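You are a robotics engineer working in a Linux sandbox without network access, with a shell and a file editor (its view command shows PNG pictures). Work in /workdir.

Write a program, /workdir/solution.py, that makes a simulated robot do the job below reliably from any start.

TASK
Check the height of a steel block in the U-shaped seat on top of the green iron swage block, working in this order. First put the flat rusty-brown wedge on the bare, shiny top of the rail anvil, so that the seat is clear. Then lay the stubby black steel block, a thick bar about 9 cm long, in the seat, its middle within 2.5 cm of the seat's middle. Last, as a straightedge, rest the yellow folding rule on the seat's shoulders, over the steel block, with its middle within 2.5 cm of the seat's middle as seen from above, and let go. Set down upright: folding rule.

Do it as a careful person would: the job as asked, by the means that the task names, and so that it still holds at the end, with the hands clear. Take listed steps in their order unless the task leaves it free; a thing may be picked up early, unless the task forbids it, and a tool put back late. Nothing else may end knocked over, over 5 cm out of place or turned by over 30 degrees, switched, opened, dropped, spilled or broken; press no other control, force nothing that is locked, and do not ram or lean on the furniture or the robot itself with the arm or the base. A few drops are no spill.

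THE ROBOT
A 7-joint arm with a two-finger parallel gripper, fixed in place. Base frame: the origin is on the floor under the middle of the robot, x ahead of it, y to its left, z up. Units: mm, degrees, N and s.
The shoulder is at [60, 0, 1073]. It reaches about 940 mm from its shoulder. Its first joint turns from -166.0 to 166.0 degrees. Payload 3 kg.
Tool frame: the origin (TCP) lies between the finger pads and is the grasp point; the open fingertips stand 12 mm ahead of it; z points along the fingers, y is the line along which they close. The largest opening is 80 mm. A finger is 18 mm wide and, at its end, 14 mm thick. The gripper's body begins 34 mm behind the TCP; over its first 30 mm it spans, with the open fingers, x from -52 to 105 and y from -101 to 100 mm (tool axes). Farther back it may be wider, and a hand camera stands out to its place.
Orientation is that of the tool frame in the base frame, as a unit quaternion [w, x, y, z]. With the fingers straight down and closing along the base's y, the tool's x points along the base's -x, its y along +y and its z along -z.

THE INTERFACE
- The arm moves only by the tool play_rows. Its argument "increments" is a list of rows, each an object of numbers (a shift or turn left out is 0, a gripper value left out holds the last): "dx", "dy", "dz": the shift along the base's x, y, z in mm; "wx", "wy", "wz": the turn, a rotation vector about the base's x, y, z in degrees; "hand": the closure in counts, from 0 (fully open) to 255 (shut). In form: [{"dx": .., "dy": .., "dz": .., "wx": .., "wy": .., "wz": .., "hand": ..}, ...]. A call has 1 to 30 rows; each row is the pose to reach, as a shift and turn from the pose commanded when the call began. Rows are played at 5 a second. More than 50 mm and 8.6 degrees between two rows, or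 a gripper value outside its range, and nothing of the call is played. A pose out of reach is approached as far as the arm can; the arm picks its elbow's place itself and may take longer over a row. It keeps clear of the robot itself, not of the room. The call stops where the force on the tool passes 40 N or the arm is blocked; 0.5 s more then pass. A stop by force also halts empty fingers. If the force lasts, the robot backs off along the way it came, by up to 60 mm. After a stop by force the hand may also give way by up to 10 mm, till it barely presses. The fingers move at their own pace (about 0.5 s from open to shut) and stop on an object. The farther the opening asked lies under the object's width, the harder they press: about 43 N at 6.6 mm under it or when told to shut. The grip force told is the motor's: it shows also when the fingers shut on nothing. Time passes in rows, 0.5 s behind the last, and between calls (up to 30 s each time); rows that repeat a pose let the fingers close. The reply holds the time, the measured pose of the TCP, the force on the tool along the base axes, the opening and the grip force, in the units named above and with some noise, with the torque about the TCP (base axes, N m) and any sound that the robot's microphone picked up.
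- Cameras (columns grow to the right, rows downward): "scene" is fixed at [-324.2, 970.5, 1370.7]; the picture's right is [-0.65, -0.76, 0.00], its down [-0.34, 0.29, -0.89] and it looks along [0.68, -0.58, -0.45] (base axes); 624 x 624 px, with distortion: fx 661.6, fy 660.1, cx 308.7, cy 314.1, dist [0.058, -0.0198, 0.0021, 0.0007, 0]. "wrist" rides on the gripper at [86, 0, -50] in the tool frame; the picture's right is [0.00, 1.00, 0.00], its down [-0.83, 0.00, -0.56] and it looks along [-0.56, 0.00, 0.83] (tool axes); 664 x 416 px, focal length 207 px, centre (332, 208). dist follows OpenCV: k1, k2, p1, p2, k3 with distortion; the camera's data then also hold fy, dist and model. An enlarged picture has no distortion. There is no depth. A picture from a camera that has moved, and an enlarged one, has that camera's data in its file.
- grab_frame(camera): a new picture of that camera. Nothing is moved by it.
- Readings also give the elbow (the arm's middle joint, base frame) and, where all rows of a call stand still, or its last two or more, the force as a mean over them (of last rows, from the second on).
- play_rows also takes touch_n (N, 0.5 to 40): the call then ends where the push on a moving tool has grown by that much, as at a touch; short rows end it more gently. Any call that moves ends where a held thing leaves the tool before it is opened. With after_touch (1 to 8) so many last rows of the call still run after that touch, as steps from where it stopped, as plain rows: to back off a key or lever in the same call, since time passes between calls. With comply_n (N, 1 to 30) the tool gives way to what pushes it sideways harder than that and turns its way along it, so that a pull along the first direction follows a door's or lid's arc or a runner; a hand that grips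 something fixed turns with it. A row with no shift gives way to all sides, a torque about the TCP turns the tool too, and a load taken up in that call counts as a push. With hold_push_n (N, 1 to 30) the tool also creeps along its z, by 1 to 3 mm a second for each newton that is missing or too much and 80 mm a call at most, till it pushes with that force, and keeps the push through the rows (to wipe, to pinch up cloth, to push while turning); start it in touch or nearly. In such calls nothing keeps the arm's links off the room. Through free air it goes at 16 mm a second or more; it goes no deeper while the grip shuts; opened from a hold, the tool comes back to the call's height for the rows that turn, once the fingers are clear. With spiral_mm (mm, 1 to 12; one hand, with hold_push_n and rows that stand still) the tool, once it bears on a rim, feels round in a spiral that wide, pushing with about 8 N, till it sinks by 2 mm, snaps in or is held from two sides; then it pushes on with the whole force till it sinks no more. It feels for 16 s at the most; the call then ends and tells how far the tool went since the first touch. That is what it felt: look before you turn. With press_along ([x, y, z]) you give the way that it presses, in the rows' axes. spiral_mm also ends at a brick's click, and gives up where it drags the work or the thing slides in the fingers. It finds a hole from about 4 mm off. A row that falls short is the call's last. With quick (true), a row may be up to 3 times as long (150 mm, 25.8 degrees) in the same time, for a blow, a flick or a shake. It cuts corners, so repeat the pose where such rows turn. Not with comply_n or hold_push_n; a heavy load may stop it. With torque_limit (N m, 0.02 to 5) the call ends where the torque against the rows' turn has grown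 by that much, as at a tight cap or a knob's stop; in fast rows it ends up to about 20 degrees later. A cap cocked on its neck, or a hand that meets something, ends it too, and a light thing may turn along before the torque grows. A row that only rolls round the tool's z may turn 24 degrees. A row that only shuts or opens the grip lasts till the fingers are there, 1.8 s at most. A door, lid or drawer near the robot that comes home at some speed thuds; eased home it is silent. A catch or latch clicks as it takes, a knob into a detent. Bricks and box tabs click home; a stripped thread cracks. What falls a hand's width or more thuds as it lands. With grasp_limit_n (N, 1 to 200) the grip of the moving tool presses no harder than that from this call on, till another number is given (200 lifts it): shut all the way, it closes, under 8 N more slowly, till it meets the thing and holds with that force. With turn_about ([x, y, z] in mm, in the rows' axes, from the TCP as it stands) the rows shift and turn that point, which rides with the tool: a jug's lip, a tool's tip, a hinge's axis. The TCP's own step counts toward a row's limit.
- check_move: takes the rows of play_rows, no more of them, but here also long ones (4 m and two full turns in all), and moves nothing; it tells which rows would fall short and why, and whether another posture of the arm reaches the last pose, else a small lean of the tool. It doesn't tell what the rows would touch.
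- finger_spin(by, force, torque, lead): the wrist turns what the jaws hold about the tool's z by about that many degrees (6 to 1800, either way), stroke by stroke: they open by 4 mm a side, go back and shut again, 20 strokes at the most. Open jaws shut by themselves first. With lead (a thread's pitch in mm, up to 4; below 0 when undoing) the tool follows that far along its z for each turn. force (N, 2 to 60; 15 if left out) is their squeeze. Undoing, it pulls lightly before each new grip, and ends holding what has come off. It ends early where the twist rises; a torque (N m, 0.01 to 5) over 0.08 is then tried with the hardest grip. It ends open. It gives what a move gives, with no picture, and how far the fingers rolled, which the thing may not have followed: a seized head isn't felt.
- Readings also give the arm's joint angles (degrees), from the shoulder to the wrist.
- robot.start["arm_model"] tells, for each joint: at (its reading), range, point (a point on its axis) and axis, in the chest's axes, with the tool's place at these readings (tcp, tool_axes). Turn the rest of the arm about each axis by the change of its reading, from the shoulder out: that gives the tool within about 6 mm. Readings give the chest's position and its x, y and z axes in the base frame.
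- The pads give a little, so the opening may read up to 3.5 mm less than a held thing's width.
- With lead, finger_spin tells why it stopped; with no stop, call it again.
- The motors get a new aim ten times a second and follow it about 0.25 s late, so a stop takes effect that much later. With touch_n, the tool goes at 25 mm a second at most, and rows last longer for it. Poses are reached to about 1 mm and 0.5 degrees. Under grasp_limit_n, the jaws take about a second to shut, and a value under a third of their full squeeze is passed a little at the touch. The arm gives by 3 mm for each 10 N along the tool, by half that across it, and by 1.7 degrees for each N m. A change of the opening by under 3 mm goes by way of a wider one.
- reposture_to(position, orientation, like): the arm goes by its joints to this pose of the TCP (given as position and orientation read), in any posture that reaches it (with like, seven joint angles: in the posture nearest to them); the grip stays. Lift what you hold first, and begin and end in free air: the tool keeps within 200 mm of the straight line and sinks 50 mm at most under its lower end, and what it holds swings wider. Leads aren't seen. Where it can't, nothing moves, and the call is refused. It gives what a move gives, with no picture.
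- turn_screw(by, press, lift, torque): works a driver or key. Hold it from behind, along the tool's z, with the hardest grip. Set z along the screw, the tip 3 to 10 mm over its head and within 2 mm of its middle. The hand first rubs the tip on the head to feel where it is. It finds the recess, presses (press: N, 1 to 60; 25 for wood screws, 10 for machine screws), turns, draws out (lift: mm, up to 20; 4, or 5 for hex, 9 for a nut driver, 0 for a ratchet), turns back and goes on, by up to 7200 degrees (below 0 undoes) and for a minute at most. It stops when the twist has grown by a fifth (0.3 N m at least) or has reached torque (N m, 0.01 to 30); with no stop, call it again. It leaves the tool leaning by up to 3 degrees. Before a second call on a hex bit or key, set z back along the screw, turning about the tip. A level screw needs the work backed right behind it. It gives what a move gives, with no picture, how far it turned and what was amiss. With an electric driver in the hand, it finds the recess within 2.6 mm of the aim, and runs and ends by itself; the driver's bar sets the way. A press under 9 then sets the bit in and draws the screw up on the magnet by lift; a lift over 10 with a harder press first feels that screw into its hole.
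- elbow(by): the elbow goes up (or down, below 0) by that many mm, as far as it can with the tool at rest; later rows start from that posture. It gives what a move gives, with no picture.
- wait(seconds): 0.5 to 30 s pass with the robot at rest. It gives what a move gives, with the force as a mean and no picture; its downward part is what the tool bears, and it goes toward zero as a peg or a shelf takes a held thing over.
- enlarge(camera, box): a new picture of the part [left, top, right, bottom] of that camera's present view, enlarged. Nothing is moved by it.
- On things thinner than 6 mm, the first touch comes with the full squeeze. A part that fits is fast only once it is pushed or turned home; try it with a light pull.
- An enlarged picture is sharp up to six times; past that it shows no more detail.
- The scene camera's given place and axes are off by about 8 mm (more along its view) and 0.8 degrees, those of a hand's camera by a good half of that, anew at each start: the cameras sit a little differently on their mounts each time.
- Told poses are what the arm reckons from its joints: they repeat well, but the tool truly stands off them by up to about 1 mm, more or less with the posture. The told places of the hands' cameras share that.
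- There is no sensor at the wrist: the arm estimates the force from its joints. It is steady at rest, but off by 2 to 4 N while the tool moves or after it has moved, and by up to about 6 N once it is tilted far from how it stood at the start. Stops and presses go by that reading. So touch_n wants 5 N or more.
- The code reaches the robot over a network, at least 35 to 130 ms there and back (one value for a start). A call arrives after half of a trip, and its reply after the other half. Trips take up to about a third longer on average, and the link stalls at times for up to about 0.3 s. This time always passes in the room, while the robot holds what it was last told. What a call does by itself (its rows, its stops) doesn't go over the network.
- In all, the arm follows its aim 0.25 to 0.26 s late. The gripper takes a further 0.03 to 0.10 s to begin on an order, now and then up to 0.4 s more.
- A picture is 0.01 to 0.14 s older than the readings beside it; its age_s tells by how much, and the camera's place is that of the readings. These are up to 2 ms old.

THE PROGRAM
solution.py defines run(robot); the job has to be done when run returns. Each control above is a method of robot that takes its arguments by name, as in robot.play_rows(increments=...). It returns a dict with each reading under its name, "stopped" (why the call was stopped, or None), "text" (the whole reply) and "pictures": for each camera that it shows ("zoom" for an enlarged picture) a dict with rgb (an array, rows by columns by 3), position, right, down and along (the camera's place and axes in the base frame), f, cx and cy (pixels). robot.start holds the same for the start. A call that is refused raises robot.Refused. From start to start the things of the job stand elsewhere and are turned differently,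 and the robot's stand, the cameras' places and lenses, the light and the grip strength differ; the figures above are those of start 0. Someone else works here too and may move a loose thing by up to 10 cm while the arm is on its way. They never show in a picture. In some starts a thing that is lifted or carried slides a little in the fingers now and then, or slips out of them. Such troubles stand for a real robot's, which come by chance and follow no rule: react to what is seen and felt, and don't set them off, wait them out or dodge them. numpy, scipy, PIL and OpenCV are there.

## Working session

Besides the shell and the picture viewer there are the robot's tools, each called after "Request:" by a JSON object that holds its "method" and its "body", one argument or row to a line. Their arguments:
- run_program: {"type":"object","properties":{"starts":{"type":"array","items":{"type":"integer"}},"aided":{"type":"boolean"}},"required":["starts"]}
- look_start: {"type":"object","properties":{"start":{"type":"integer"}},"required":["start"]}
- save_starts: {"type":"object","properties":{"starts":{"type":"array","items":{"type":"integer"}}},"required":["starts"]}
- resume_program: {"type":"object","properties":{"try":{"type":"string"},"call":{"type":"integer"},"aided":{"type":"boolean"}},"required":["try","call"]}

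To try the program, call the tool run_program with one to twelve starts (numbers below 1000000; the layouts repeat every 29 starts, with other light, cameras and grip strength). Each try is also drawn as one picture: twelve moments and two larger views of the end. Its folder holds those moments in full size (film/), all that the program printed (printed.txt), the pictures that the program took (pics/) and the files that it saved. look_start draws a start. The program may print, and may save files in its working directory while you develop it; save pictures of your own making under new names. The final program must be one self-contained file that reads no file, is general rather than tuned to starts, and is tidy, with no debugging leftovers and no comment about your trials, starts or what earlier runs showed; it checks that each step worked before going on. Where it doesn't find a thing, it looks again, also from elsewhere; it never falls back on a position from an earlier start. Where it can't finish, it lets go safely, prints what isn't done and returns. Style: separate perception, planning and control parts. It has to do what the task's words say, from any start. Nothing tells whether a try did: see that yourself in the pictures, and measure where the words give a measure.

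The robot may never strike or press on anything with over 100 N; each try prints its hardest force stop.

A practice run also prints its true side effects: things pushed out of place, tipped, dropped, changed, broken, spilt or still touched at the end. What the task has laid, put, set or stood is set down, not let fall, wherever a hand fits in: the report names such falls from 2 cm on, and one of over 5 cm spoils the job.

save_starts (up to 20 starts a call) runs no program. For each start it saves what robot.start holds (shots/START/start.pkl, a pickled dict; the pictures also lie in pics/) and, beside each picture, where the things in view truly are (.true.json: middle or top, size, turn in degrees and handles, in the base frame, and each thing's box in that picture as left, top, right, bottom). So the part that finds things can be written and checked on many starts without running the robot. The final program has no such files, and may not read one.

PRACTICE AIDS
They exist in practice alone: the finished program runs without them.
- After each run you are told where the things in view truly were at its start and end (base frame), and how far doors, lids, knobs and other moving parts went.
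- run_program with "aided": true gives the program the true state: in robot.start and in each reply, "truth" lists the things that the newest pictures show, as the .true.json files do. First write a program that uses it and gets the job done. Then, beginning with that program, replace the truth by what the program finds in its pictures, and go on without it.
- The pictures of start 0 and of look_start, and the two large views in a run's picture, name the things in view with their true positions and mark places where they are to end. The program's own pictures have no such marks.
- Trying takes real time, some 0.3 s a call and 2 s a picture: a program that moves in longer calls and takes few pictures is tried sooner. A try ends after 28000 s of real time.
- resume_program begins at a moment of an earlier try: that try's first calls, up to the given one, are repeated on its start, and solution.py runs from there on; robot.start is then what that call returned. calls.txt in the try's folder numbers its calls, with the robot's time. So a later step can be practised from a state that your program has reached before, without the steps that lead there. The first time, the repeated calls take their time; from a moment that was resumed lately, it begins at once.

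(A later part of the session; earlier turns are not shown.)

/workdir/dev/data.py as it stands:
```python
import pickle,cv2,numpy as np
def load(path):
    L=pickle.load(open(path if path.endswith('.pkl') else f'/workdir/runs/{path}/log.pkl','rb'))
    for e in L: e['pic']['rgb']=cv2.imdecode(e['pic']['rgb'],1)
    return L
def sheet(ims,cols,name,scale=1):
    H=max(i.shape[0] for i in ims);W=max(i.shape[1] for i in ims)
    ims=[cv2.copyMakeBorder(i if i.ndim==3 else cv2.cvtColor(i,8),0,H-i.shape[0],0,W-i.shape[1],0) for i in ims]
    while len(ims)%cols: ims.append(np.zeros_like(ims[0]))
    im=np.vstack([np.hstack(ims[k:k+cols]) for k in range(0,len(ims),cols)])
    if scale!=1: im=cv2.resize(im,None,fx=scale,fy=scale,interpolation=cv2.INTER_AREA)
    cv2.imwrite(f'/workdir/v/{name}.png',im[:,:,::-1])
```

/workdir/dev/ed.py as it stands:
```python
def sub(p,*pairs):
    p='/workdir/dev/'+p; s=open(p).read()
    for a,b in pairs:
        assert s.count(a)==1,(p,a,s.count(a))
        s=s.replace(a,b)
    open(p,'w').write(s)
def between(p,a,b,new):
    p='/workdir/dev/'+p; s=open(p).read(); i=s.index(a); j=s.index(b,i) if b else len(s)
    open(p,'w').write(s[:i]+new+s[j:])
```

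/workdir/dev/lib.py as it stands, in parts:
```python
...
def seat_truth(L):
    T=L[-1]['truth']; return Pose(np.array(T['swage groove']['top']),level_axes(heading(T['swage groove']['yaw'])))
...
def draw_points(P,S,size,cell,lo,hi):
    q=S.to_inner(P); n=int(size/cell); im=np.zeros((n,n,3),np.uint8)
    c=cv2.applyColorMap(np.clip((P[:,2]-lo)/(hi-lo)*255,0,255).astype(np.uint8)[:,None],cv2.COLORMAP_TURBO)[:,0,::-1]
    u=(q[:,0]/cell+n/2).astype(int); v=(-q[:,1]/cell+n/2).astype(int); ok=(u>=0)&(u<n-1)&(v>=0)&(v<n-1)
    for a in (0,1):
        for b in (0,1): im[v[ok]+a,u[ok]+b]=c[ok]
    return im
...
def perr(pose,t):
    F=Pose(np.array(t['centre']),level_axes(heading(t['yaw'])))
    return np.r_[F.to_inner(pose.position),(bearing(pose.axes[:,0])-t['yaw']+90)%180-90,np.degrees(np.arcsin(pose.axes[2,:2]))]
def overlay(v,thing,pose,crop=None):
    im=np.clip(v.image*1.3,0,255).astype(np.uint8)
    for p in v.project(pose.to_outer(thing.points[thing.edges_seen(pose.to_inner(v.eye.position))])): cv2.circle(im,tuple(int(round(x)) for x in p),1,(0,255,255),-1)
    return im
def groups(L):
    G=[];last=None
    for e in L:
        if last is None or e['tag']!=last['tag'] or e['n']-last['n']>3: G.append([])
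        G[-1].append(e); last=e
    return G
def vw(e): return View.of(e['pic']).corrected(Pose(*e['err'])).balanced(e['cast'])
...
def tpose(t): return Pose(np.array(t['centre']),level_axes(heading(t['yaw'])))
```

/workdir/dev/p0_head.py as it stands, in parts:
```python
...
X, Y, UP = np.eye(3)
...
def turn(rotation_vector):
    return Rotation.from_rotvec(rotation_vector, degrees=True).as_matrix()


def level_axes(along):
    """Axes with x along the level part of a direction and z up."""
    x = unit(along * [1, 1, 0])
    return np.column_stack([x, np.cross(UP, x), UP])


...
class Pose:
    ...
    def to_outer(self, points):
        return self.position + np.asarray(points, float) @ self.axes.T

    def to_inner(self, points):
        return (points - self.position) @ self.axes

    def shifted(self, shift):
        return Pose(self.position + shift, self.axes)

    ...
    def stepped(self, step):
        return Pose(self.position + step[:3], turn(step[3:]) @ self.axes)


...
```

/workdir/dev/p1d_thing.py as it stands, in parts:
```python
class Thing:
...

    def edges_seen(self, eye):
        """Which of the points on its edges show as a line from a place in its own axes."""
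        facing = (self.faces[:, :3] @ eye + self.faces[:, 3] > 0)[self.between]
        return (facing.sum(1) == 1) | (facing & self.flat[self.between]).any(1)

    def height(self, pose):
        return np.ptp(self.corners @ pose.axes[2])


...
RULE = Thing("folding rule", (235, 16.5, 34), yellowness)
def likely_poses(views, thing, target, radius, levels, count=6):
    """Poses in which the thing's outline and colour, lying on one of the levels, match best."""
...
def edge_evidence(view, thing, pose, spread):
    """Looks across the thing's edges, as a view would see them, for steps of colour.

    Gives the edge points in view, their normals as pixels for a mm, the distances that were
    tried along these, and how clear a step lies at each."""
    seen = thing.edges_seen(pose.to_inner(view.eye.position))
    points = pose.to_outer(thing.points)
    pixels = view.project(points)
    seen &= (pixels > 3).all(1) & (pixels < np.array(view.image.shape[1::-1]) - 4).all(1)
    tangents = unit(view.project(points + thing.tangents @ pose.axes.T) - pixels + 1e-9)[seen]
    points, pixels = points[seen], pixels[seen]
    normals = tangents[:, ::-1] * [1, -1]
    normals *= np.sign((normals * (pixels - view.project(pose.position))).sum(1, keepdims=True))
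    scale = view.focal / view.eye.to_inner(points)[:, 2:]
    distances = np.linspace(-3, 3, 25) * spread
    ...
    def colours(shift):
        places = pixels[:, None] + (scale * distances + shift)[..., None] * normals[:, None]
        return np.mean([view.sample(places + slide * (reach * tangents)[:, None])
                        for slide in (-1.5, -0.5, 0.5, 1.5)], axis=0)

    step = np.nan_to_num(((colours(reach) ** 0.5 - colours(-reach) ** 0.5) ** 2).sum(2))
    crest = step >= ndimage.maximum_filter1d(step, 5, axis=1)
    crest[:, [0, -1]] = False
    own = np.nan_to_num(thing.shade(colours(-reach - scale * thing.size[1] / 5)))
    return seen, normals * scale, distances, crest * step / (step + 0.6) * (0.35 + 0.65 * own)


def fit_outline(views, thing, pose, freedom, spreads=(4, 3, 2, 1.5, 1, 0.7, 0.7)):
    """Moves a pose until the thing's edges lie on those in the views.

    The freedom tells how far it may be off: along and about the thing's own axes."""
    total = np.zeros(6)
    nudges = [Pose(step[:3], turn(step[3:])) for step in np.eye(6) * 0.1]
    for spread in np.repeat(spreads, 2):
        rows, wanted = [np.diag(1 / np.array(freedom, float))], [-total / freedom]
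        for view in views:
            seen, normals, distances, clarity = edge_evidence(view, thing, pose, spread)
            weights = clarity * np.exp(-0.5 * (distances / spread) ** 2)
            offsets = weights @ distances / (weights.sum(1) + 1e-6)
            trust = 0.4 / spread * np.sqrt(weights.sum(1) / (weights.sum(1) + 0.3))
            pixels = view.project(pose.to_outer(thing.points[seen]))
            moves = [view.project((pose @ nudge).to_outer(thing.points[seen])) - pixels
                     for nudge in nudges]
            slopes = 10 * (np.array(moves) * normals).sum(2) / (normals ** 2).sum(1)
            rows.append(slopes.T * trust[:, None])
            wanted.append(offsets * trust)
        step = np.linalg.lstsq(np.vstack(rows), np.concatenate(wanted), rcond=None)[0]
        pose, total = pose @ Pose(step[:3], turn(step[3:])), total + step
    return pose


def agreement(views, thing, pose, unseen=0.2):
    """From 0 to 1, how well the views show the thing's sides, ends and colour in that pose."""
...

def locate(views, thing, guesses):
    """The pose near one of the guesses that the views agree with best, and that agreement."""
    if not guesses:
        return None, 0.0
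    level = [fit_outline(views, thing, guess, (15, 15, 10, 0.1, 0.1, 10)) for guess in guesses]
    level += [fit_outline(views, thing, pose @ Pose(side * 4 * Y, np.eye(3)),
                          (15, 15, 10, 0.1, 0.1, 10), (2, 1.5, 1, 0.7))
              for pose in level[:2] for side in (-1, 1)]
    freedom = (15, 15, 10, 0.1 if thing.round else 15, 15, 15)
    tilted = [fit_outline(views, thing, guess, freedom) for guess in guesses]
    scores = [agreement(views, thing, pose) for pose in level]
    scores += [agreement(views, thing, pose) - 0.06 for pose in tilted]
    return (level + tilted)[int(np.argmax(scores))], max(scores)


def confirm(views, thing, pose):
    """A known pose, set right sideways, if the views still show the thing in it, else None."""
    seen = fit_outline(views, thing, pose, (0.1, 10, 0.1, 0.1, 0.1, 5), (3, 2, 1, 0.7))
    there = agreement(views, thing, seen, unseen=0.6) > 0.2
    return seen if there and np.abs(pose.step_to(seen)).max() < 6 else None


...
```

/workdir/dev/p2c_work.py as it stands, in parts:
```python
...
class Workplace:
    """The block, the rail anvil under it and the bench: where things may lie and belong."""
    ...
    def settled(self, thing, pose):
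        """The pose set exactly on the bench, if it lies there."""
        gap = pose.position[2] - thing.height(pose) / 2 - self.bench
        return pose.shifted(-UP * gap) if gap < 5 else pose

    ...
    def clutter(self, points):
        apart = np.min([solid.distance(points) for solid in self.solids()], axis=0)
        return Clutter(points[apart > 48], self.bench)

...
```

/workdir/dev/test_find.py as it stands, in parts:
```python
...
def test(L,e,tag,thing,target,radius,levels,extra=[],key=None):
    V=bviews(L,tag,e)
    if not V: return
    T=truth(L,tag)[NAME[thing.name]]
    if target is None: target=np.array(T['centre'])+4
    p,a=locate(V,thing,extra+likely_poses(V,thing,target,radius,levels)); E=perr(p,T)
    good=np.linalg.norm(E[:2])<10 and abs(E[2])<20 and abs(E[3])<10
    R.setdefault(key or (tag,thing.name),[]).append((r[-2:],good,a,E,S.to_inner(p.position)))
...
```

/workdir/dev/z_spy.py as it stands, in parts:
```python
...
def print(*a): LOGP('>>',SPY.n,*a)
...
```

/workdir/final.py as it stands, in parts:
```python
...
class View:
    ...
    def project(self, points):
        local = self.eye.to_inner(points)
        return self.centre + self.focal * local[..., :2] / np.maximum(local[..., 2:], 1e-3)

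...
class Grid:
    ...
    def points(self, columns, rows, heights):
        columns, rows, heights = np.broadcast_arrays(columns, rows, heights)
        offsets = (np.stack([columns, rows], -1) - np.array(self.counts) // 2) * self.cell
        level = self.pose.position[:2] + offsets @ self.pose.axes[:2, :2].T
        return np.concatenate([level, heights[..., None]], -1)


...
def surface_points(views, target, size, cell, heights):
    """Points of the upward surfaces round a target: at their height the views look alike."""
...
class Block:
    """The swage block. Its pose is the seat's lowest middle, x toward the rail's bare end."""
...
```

```bash
cd /workdir; cat runs/013_start87/log.txt | cut -c1-200; for s in 89 96; do echo; grep -A99 "take True folding" runs/013_start$s/log.txt | cut -c1-200; done
cat > /tmp/a.py <<'E'
exec(open('/workdir/dev/lib.py').read())
ims=[]
for r in ['013_start87','013_start89','013_start96']:
    L=load(r)
    ims+=[e['pic']['rgb'] for e in L if e['tag']=='sides']
sheet(ims,2,'a',1)
E
python3 /tmp/a.py
```

```text
10 48 58 measure_workplace True [240.9 514.7 984.6] 706.8 [ 218.   -0. -140.] [-0.2  1.   6.6]
58 58 69 locate wedge 0.67 [ 1.  0. 35.] err [-0.8  0.   0.7 -0.5  0.   0. ] tilt 2
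62 62 78 confirm wedge 1 0.53 err [-0.8 -0.3  0.7 -0.2  0.   0. ] tilt 2
62 65 83 take True wedge held [ 4.1 -0.1  8.8] lean 0 open 32.0 w 16.5 23.8 q [ 58   3  13 122  -1  56 -64] room [48.]
65 67 90 carry [ 214.   -0. -123.] q [  61   43   26   60  -18   81 -188] slide [-0.  -0.4 -0.7] tilt 2
  stop 69 set row 19: the force on the tool [ 215.   -1. -126.]
81 81 112 locate wedge 0.67 [ 219.   -0. -134.] err [0.7 0.3 1.8 1.  0.  0. ] tilt 0
94 94 123 locate steel block 0.66 [  19. -237. -264.] err [-0.2  0.6  2.5 -0.1  0.  -0. ] tilt 0
98 98 133 confirm steel block 1 0.53 err [-0.2  0.8  1.6 -0.2  0.  -0. ] tilt 0
98 101 138 take True steel block held [-28.2   0.3   0.4] lean 0 open 48.0 w 24.4 24.1 q [ 36  56  16  90 -21  38 -72] room [56.]
101 104 146 carry [  0. -40.  13.] q [  30    2   38  112   -1   67 -114] slide [-0.   0.2 -1.9] tilt 0
  stop 106 set row 17: the force on the tool [  1. -41.  15.]
118 118 166 locate steel block 0.64 [  1. -12.  16.] err [ 0.5 -0.   3.1 -0.2 -0.   0. ] tilt 1
131 131 180 locate folding rule 0.67 [-234. -472. -264.] err [ 0.   0.  -1.2 -0.  -0.   0. ] tilt 0
144 144 192 locate folding rule 0.67 [-235. -473. -264.] err [-0.6  0.1 -1.6 -0.  -0.  -0. ] tilt 0
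148 148 207 confirm folding rule 1 0.52 err [-0.6 -0.4  1.8 -0.  -0.  -0. ] tilt 0
148 151 212 take True folding rule held [0.2 0.2 4.2] lean 0 open 42.5 w 16.8 24.8 q [24 60  0 77  0 43 69] room [65.]
>> 155 The folding rule: it slipped out of the fingers.
166 166 234 confirm wedge 4 0.69 err [0.7 0.4 1.8 1.1 0.  0. ] tilt 0
175 175 243 confirm steel block 4 0.69 err [ 0.5  0.   3.1 -0.2 -0.   0. ] tilt 1
188 188 254 locate folding rule 0.65 [-206. -503. -284.] err [ -1.    2.9 -12.8   0.2  -0.   -0. ] tilt 90
195 195 271 confirm folding rule 1 0.38 err [-1.   3.  10.8  1.   0.  -0. ] tilt 90
195 200 281 take False folding rule held [0. 0. 4.] lean 0 open 42.5 w 41.8 0.0 q [26 60 -1 65  1 55 70] room [89.]
>> 200 The folding rule: the fingers didn't get hold of it.
214 214 293 locate folding rule 0.50 [-293. -493. -273.] err [-0.7  1.  -1.   1.1 -3.2 86.8] tilt 90
227 227 304 locate folding rule 0.29 [-292. -495. -278.] err [-1.  -1.4 -6.1  1.2  2.8 87.2] tilt 90
236 236 317 locate folding rule 0.28 [-290. -496. -256.] err [-0.3 -3.2 16.   3.2 -9.9 80.1] tilt 90
245 245 334 locate folding rule 0.12 [-234. -440. -275.] err [79.1 -0.6 -3.3  1.2  1.  89. ] tilt 90
254 254 351 locate folding rule 0.22 [-251. -455. -273.] err [56.2  0.3 -1.7  1.2  2.  88. ] tilt 90
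254 254 351 locate folding rule 0.00
263 263 369 locate folding rule 0.19 [-293. -495. -273.] err [-1.7 -0.6 -1.3  1.2  1.2 88.8] tilt 90
272 272 386 locate folding rule 0.01 [ -57.  122. -260.] err [590.9 289.6  11.6  66.2  -0.   -0. ] tilt 90
281 281 402 locate folding rule 0.02 [-286. -211. -269.] err [197.4 202.3   2.2   7.6  -0.7  89.3] tilt 90
290 290 416 locate folding rule 0.02 [-644. -528. -261.] err [-281.1  215.5   10.4   -0.9   -0.    -0. ] tilt 90
>> 290 Stopped: the folding rule wasn't found.
>> 290 Not done: rest the folding rule upright on the seat's shoulders.
END rusty  [ 219.    0. -136.] 0 0 stubby [  1. -12.  12.] 90 1 foldin [-292. -493. -272.] 43 90

196 199 261 take True folding rule held [48.5  0.1 12.5] lean 10 open 42.5 w 16.7 43.5 q [  15   74    1   52  -13   50 -112] room [74.]
>> 203 The folding rule: it slipped out of the fingers.
214 214 281 confirm wedge 4 0.65 err [ 0.2  1.1  1.1 -0.7 -0.   0. ] tilt 0
223 223 290 confirm steel block 4 0.68 err [ 1.1 -0.   2.8 -0.3 -0.  -0. ] tilt 1
236 236 301 locate folding rule 0.66 [-224. -483. -264.] err [ 1.2  1.  -1.3 -0.6  0.   0. ] tilt 0
249 249 314 locate folding rule 0.68 [-223. -483. -265.] err [ 1.7  0.8 -2.  -0.5  0.  -0. ] tilt 0
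256 256 330 confirm folding rule 1 0.59 err [ 1.7  0.2 -0.3 -0.5 -0.  -0. ] tilt 0
256 259 336 take True folding rule held [45.5 -0.2 20.6] lean 19 open 42.5 w 16.7 42.6 q [  17   75    0   51  -25   47 -101] room [88.]
259 262 346 carry [47.  0. 51.] q [ 40   6  18 106 -13  86 -32] slide [-1.8 -0.2 -0.2] tilt 0
  stop 264 set row 17: the force on the tool [47.  0. 52.]
276 276 364 locate folding rule 0.63 [-3.  0. 47.] err [ 1.4  0.  -0.5 -0.3  0.   0. ] tilt 2
>> 276 Done.
END rusty  [ 219.   -0. -136.] 0 0 stubby [  1. -13.  12.] 90 1 foldin [-4.  0. 47.] 0 2

152 155 208 take True folding rule held [-0.3 -0.   4. ] lean 0 open 42.5 w 16.8 30.0 q [-72  58  -2  81   3  41  60] room [78.]
>> 159 The folding rule: it slipped out of the fingers.
170 170 229 confirm wedge 4 0.63 err [0.9 0.1 3.6 1.2 0.  0. ] tilt 0
179 179 238 confirm steel block 4 0.59 err [ 1.3  0.7  3.4 -0.   0.   0. ] tilt 1
192 192 249 locate folding rule 0.79 [-260. -446. -275.] err [-0.3  1.9 -2.2 -0.   1.5 88.5] tilt 90
202 202 268 confirm folding rule 1 0.46 NO err [-0.3  1.9  7.  -0.   1.5 88.5] tilt 90
>> 202 The folding rule: it no longer lies where it was seen.
216 216 280 locate folding rule 0.71 [-259. -446. -277.] err [ 0.1  1.3 -3.3  0.4  0.2 88.5] tilt 90
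220 220 288 confirm folding rule 1 0.69 err [ 0.1  1.4 -0.3  0.4  0.4 88.4] tilt 90
  stop 222 pick:folding rule row 8: the force on the tool  [-300. -485. -268.]
220 223 293 take True folding rule held [56.4 -0.5  6.1] lean 1 open 52.0 w 33.8 29.8 q [-77  60  -2  79   1  42  56] room [45.]
223 226 304 carry [60. -6. 47.] q [-72  34  34  95  50 117 -37] slide [-0.1  1.5  0.4] tilt 178
  stop 228 set row 18: the force on the tool [61. -6. 47.]
240 240 323 locate folding rule 0.67 [ 4. -1. 46.] err [-0.5 -0.1  0.7 -0.2  0.  -0. ] tilt 178
>> 240 Done.
END rusty  [ 217.   -0. -137.] 180 0 stubby [  2. -12.  11.] 90 1 foldin [ 3. -1. 46.] 180 178
```

View /workdir/v/a.png

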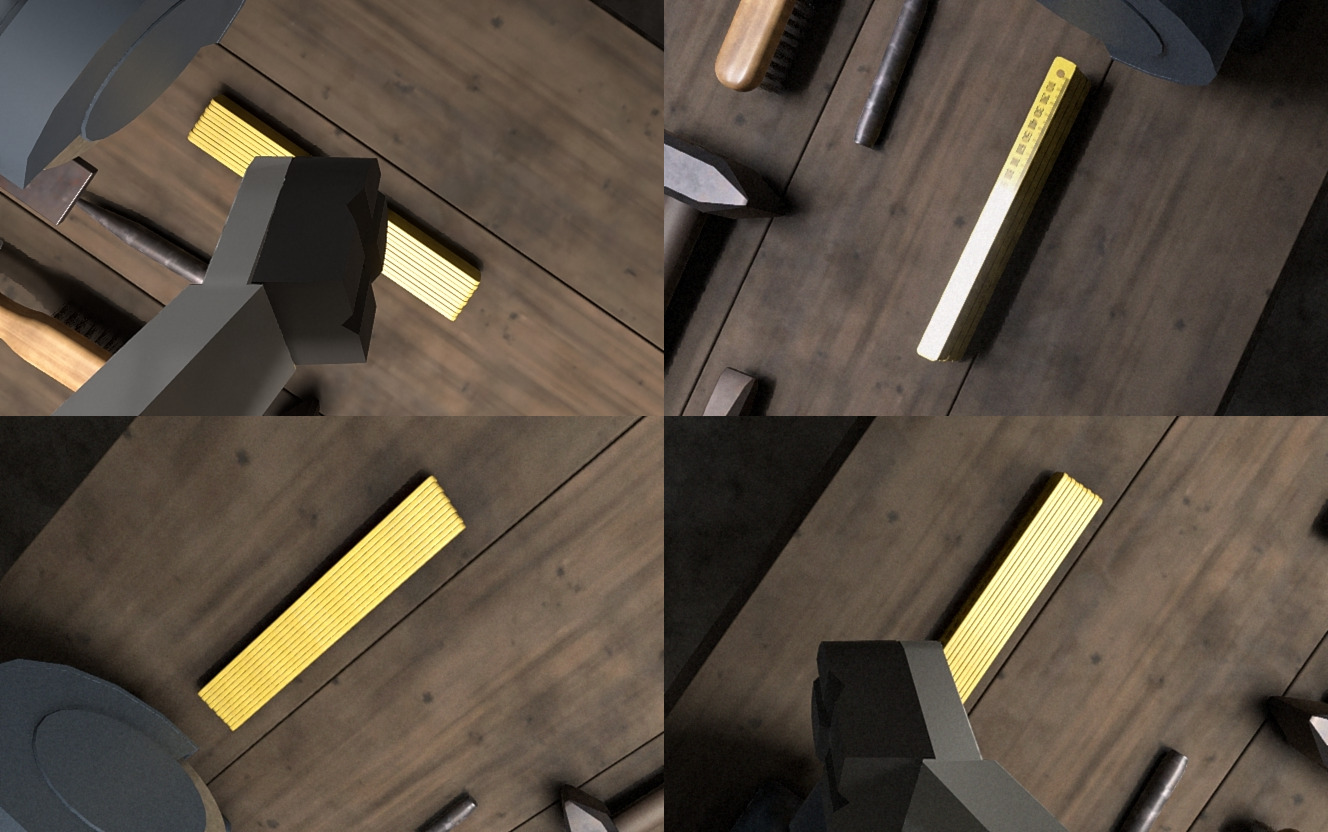

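```bash
cd /workdir; cat > /tmp/a.py <<'E'
exec(open('/workdir/dev/lib.py').read())
ims=[]
L=load('013_start96'); ims+=[L[-1]['pic']['rgb']]
L=load('013_start89'); ims+=[L[-1]['pic']['rgb']]
L=load('013_start87')
ims+=[[e for e in L if e['n']>=n][0]['pic']['rgb'] for n in (178,195,204,217)]
sheet(ims,2,'a',1)
E
python3 /tmp/a.py; sed -n 194,202p runs/013_start87/calls.txt
```

```text
194 271.4 s play_rows
195 271.5 s enlarge
196 273.2 s play_rows
197 275.6 s play_rows
198 276.9 s play_rows
199 278.4 s play_rows
200 281.1 s play_rows
201 284.3 s play_rows
202 286.1 s reposture_to
```

View /workdir/v/a.png

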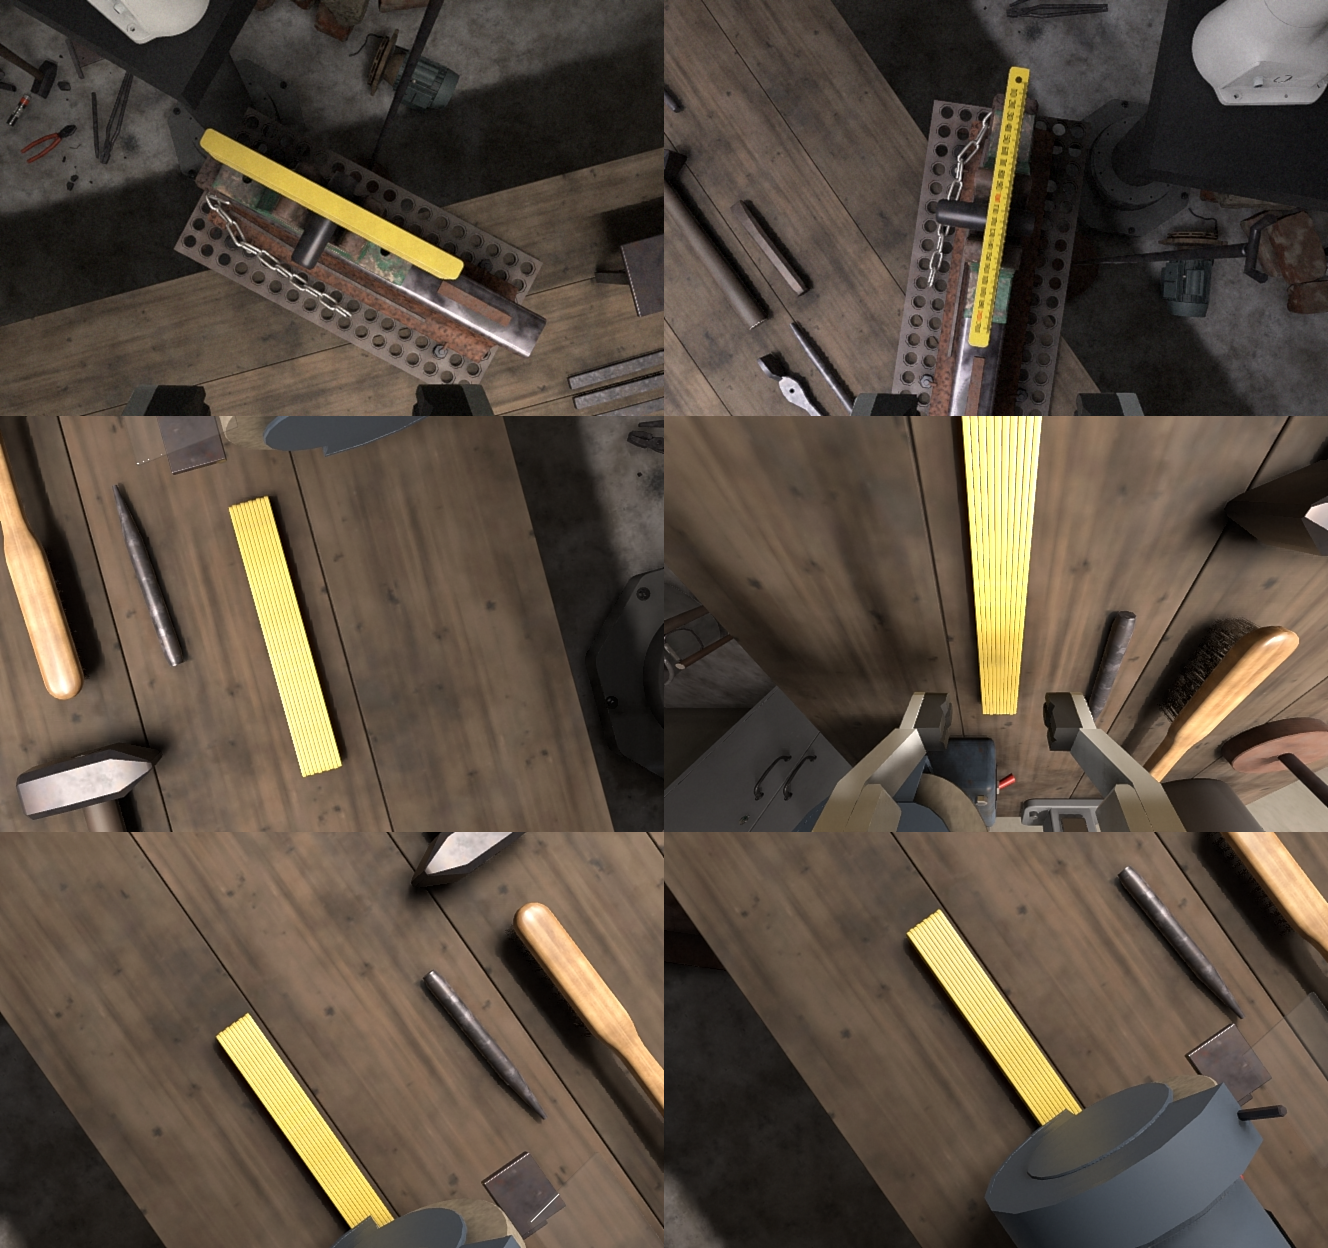

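```bash
cd /workdir; cat > /tmp/a.py <<'E'
exec(open('/workdir/dev/lib.py').read())
L=load('013_start87'); S=seat_truth(L)
W=Workplace(Block(S)); W.bench=706.8
ims=[]
for n0,n1 in ((176,188),(201,214),(215,227)):
    g=[e for e in L if n0<=e['n']<=n1 and e['tag'].startswith('inspect')]
    V=[vw(e) for e in g[::2]]; t=g[-1]['truth']['folding rule']; place=np.array(t['centre'])+[10,10,0]
    G=likely_poses(V,RULE,place,100,[706.8])
    print([ (perr(p,t)[[0,1,2,5]].round()) for p in G])
    for p in G:
        q=fit_outline(V,RULE,p,(15,15,10,.1,.1,10)); print('  ',perr(q,t).round(),round(agreement(V,RULE,q),2))
    P=surface_points([vw(e) for e in g[1::2]],place,700,3,np.arange(676,1075,3.0))
    C=W.clutter(P); im=draw_points(np.vstack([P,C.tree.data[np.argsort(C.tree.data[:,2])]]),Pose(place,np.eye(3)),700,1.6,690,960)
    R=tpose(t).to_outer(RULE.points); q=(R-place)
    for u in q: im[int(-u[1]/1.6+218),int(u[0]/1.6+218)]=255
    ims.append(im)
sheet(ims,3,'a',1)
E
python3 /tmp/a.py
```

```text
[array([-1.,  1.,  2., 90.]), array([-4., 14., 11.,  0.]), array([-1.,  6., 11.,  0.]), array([-1., -4., 11.,  0.]), array([-38.,   1.,   2.,  90.]), array([-33.,   7.,  11.,   0.])]
   [-1. -0. -5.  1.  1. 89.] 0.57
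   [ -1.   7. -13.  -1.  -0.   0.] 0.56
   [ -1.   2. -12.   4.  -0.   0.] 0.63
   [ -1.  -5. -13.   1.   0.  -0.] 0.58
   [-37.   1.   4.  -1.  -5.  85.] 0.14
   [-35.   5.   7.  -7.   0.   0.] 0.13
[array([-0., -0.,  2., 90.]), array([  1., -12.,  11.,   0.]), array([41.,  8., 11.,  0.]), array([ 26., -13.,  11.,   0.]), array([34.,  2.,  2., 90.]), array([27.,  2., 11.,  0.])]
   [-1.  1.  0.  1. -4. 86.] 0.5
   [ -1. -11.   8.   2.   0.  -0.] 0.47
   [42.  8.  6. -1.  0. -0.] 0.22
   [ 28. -11.  10.   1.   0.  -0.] 0.15
   [38. -0.  4. -3.  0. 90.] 0.17
   [27.  2.  9.  5.  0. -0.] 0.09
[array([ 0.,  1.,  2., 90.]), array([-5., -8., 11.,  0.]), array([-5.,  9., 11.,  0.]), array([39.,  0.,  2., 90.]), array([41.,  9., 11.,  0.]), array([32.,  2., 11.,  0.])]
   [-2.  1.  0. -1.  1. 89.] 0.17
   [-6. -7. 10.  1.  0. -0.] 0.24
   [-6.  7. 11.  1.  0.  0.] 0.23
   [45. -1.  9. -1. -8. 82.] 0.2
   [44.  5. 13. -6. -0.  0.] 0.18
   [39.  2. 12.  5.  0. -0.] 0.17
```

View /workdir/v/a.png

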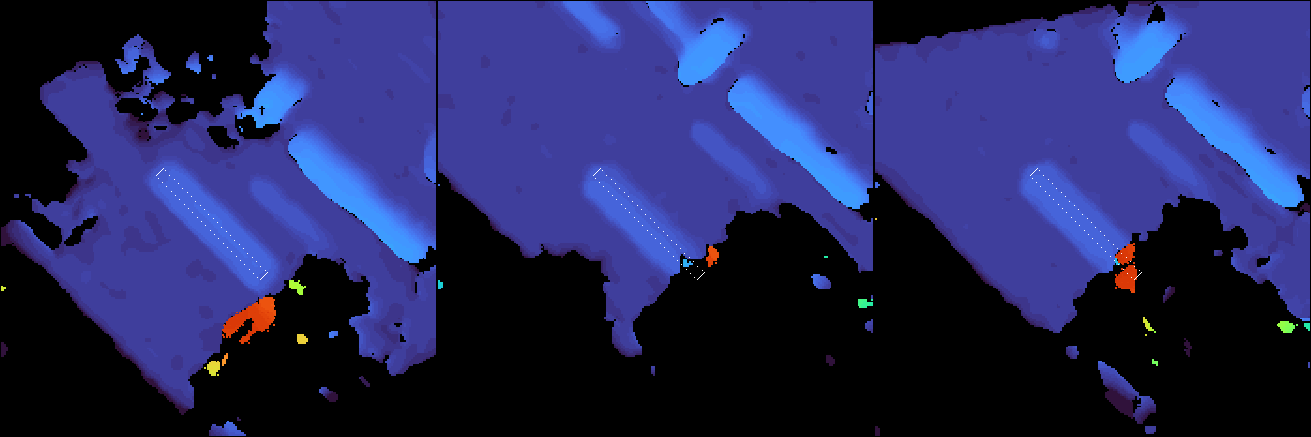

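```bash
cd /workdir; python3 - <<'E'
exec(open('/workdir/dev/ed.py').read())
between('p1d_thing.py','    def edges_seen','    def height','''    def edges_seen(self, eye):
        """Which points on its edges show as a line from a place in its axes; which as outline."""
        facing = (self.faces[:, :3] @ eye + self.faces[:, 3] > 0)[self.between]
        outline = facing.sum(1) == 1
        return outline | (facing & self.flat[self.between]).any(1), outline

''')
sub('p1d_thing.py',("    seen = thing.edges_seen(pose.to_inner(view.eye.position))\n","    seen, outline = thing.edges_seen(pose.to_inner(view.eye.position))\n"),
('''    own = np.nan_to_num(thing.shade(colours(-reach - scale * thing.size[1] / 5)))
    return seen, normals * scale, distances, crest * step / (step + 0.6) * (0.35 + 0.65 * own)
''','''    margin = reach + scale * thing.size[1] / 5
    own = 0.35 + 0.65 * np.nan_to_num(thing.shade(colours(-margin)))
    if thing is RULE:
        own *= 1 - 0.85 * outline[seen, None] * np.nan_to_num(thing.shade(colours(margin)))
    return seen, normals * scale, distances, crest * own * step / (step + 0.6)
'''))
sub('lib.py',("thing.edges_seen(pose.to_inner(v.eye.position))","thing.edges_seen(pose.to_inner(v.eye.position))[0]"))
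E
cat > /tmp/a.py <<'E'
exec(open('/workdir/dev/lib.py').read())
for r in ['013_start87','013_start89','013_start96','012_start4','012_start32']:
  L=load(r); S=seat_truth(L)
  G=[g for g in groups(L) if g[0]['tag']=='inspect:folding rule']
  for g in G:
    t=g[-1]['truth']['folding rule']; low=t['centre'][2]<800
    V=[vw(e) for e in (g[::2] if len(g)==8 else g)];  place=np.array(t['centre'])+[10,10,0]
    Gs=likely_poses(V,RULE,place,100,[706 if low else 1015])
    p,a=locate(V,RULE,Gs)
    print(r,g[0]['n'],t['tilt'],round(a,2),perr(p,t).round(),[ (int(100*agreement(V,RULE,q)),int(perr(q,t)[0]),int(abs(perr(q,t)[5]))) for q in [fit_outline(V,RULE,p,(15,15,10,.1,.1,10)) for p in Gs]])
E
python3 /tmp/a.py
```

```text
013_start87 121 0 0.7 [-0.  0. -1. -0. -0. -0.] [(69, 0, 0), (30, 0, 89), (27, 8, 0), (22, -13, 0), (14, -10, 84), (13, -41, 0)]
013_start87 178 90 0.59 [-1. -0. -5.  0. -0. 84.] [(57, -1, 89), (53, -1, 0), (43, -1, 0), (39, 0, 0), (13, -36, 84), (8, -35, 0)]
013_start87 204 90 0.2 [ -1.  -9. -10.   1.  -0.   0.] [(17, -1, 86), (17, 39, 88), (20, -1, 0), (19, -1, 0), (19, 44, 0), (7, 27, 0)]
013_start89 169 0 0.69 [ 2.  1. -1. -0.  0. -0.] [(68, 1, 0), (33, 1, 89), (33, 7, 0), (15, -11, 0), (12, -30, 0), (14, -6, 89)]
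013_start89 226 0 0.7 [ 1.  1. -1. -1.  0. -0.] [(69, 1, 0), (30, 1, 89), (25, 10, 0), (11, -37, 0), (20, -3, 0), (11, -39, 85)]
013_start89 270 2 0.63 [ 1.  0. -1. -0.  0.  0.] [(63, 1, 0), (20, 12, 0), (28, -13, 0), (26, -4, 87), (28, 0, 88), (6, 37, 0)]
013_start96 120 0 0.62 [ 1.  1.  1. -0.  0. -0.] [(61, 0, 0), (27, 1, 89), (26, 7, 0), (13, -31, 0), (16, -14, 0), (20, 0, 83)]
013_start96 138 0 0.65 [ 0.  1.  1.  0.  0. -0.] [(63, 0, 0), (27, 0, 89), (25, 9, 0), (23, -7, 0), (19, 0, 81), (9, -34, 0)]
013_start96 182 90 0.79 [-0.  2. -2. -0.  2. 88.] [(76, 0, 88), (54, 0, 0), (48, 0, 0), (41, 0, 0), (21, -9, 0), (17, -39, 0)]
013_start96 206 90 0.73 [-0.  1. -3. -0.  1. 89.] [(70, 0, 89), (45, -1, 0), (51, 0, 0), (10, -20, 0), (16, -15, 0), (13, -28, 0)]
013_start96 234 178 0.66 [-1. -0.  1. -0.  0. -0.] [(66, 0, 0), (30, 17, 0), (22, 7, 86), (66, 0, 0), (28, 28, 0), (25, -11, 0)]
012_start4 139 0 0.67 [ 2. -1. -0. -0. -0. -0.] [(66, 1, 0), (28, 1, 89), (20, 13, 0), (14, -28, 0), (14, -36, 0), (10, -14, 0)]
012_start4 158 0 0.72 [ 1. -1. -1. -0. -0. -0.] [(72, 1, 0), (28, 1, 88), (20, 11, 0), (16, -14, 0), (13, -36, 0), (13, 0, 80)]
012_start4 187 2 0.45 [-0. -3. -2.  1. -0. -0.] [(44, 0, 0), (19, 16, 0), (15, -2, 88), (15, -14, 0), (15, -7, 88), (10, 25, 0)]
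012_start32 263 0 0.62 [ 1. -0. -0. -0.  0. -0.] [(62, 1, 0), (27, 1, 89), (28, 6, 0), (17, -13, 0), (9, -31, 0), (12, -35, 0)]
012_start32 292 2 0.33 [-45.  -0.  -1.  -0.   0.  -0.] [(29, 3, 0), (7, -15, 0), (33, -45, 0), (23, 11, 0), (21, -5, 0), (15, -3, 86)]
012_start32 310 2 0.54 [ 3. -0. -0. -0.  0. -0.] [(54, 3, 0), (25, 12, 0), (22, -11, 0), (8, -45, 0), (15, 7, 87), (18, 5, 89)]
```

```bash
cd /workdir; python3 - <<'E'
exec(open('/workdir/dev/ed.py').read())
between('p1d_thing.py','def locate(','def confirm','''def locate(views, thing, guesses, bench):
    """The pose near one of the guesses that the views agree with best, and that agreement."""
    if not guesses:
        return None, 0.0
    freedom = (15, 15, 10, 0.1, 0.1, 10)
    level = [fit_outline(views, thing, guess, freedom) for guess in guesses]
    level += [fit_outline(views, thing, pose @ Pose(side * 4 * Y, np.eye(3)), freedom,
                          (2, 1.5, 1, 0.7)) for pose in level[:2] for side in (-1, 1)]
    freedom = (15, 15, 10, 0.1 if thing.round else 15, 15, 15)
    poses = level + [fit_outline(views, thing, guess, freedom) for guess in guesses]
    scores = [agreement(views, thing, pose) - 0.06 * (index >= len(level))
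              - 0.03 * max(0, bench - thing.lowest(pose) - 5) for index, pose in enumerate(poses)]
    return poses[int(np.argmax(scores))], max(scores)


''')
sub('p1d_thing.py',('''    def height(self, pose):
        return np.ptp(self.corners @ pose.axes[2])''','''    def lowest(self, pose):
        return pose.to_outer(self.corners)[:, 2].min()'''),
('''    The freedom tells how far it may be off: along and about the thing's own axes."""
    total = np.zeros(6)
    nudges = [Pose(step[:3], turn(step[3:])) for step in np.eye(6) * 0.1]
''','''    The freedom tells how far it may be off: along and about the level axes of its length."""
    total = np.zeros(6)
    frame = level_axes(pose.axes[:, 0])

    def moved(step):
        return pose.stepped(np.r_[frame @ step[:3], frame @ step[3:]])

'''),
('''            moves = [view.project((pose @ nudge).to_outer(thing.points[seen])) - pixels
                     for nudge in nudges]''','''            moves = [view.project(nudged.to_outer(thing.points[seen])) - pixels
                     for nudged in nudges]'''),
('''        rows, wanted = [np.diag(1 / np.array(freedom, float))], [-total / freedom]
''','''        rows, wanted = [np.diag(1 / np.array(freedom, float))], [-total / freedom]
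        nudges = [moved(step) for step in np.eye(6) * 0.1]
'''),
("pose, total = pose @ Pose(step[:3], turn(step[3:])), total + step","pose, total = moved(step), total + step"),
("pose @ Pose(side * 4 * Y, np.eye(3)), freedom,\n                          (2, 1.5, 1, 0.7)) for pose in level[:2] for side in (-1, 1)]",
 "pose.shifted(side * np.cross(UP, pose.axes[:, 0])), freedom,\n                          (2, 1.5, 1, 0.7)) for pose in level[:2] for side in (-4, 4)]"))
sub('p2c_work.py',("gap = pose.position[2] - thing.height(pose) / 2 - self.bench","gap = thing.lowest(pose) - self.bench"))
sub('test_find.py',("likely_poses(V,thing,target,radius,levels))","likely_poses(V,thing,target,radius,levels),705)"))
E
cat >> dev/lib.py <<'E'
def surveys(L,tag):
    """lists of close views per inspection"""
    out=[]
    for g in groups(L):
        if g[0]['tag']!=tag: continue
        k=0
        while k<len(g):
            two=k+1<len(g) and g[k+1]['n']==g[k]['n']+1
            out.append(g[k:k+8:2] if two else g[k:k+4]); k+=8 if two else 4
    return out
E
cat > /tmp/a.py <<'E'
exec(open('/workdir/dev/lib.py').read())
for r in ['013_start87','013_start96']:
  L=load(r); S=seat_truth(L)
  for g in surveys(L,'inspect:folding rule'):
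    t=g[-1]['truth']['folding rule']; low=t['centre'][2]<800
    V=[vw(e) for e in g];  place=np.array(t['centre'])+[10,10,0]
    Gs=likely_poses(V,RULE,place,100,[706 if low else 1015])
    p,a=locate(V,RULE,Gs,706)
    print(r,g[0]['n'],t['tilt'],round(a,2),perr(p,t).round(),[ (int(100*agreement(V,RULE,q)),int(perr(q,t)[0]),int(abs(perr(q,t)[5]))) for q in [fit_outline(V,RULE,p,(15,15,10,.1,.1,10)) for p in Gs]])
E
python3 /tmp/a.py
```

```text
013_start87 121 0 0.67 [ 0.  0. -1. -0. -0.  0.] [(66, 0, 0), (27, 0, 89), (27, -10, 0), (17, 11, 0), (13, -9, 89), (9, -31, 0)]
013_start87 134 0 0.67 [-1. -0. -1. -0. -0. -0.] [(65, 0, 0), (24, 0, 89), (34, 3, 0), (10, -32, 0), (23, 0, 89), (11, -41, 0)]
013_start87 178 90 0.61 [-1.  0. -4.  0. -0. 90.] [(61, 0, 89), (53, -1, 0), (42, -1, 0), (39, 0, 0), (9, -36, 89), (8, -35, 0)]
013_start87 204 90 0.54 [-1.  1. -0.  0. -0. 90.] [(53, -1, 89), (35, 0, 0), (17, 39, 0), (12, 26, 0), (21, 40, 89), (6, 27, 0)]
013_start87 217 90 0.26 [-1.  3. -3. -0. -0. 90.] [(19, -1, 89), (13, -2, 0), (17, -3, 0), (21, 38, 89), (12, 44, 0), (11, 38, 0)]
013_start96 120 0 0.62 [ 1.  1.  1. -0.  0. -0.] [(61, 0, 0), (27, 0, 89), (26, 7, 0), (13, -31, 0), (16, -14, 0), (22, 0, 89)]
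013_start96 138 0 0.65 [ 0.  1.  1.  0.  0. -0.] [(64, 0, 0), (27, 0, 89), (24, 9, 0), (24, -7, 0), (22, -1, 89), (9, -34, 0)]
013_start96 182 90 0.81 [ 0.  2. -2.  0.  0. 90.] [(80, 0, 89), (54, 0, 0), (48, 0, 0), (41, 0, 0), (21, -9, 0), (17, -39, 0)]
013_start96 206 90 0.77 [ 0.  1. -3.  0.  0. 90.] [(77, 0, 89), (45, -1, 0), (52, 0, 0), (9, -20, 0), (16, -15, 0), (13, -28, 0)]
013_start96 234 178 0.66 [-1. -0.  1. -0.  0. -0.] [(66, 0, 0), (30, 17, 0), (22, 6, 89), (65, 0, 0), (28, 28, 0), (24, -11, 0)]
```

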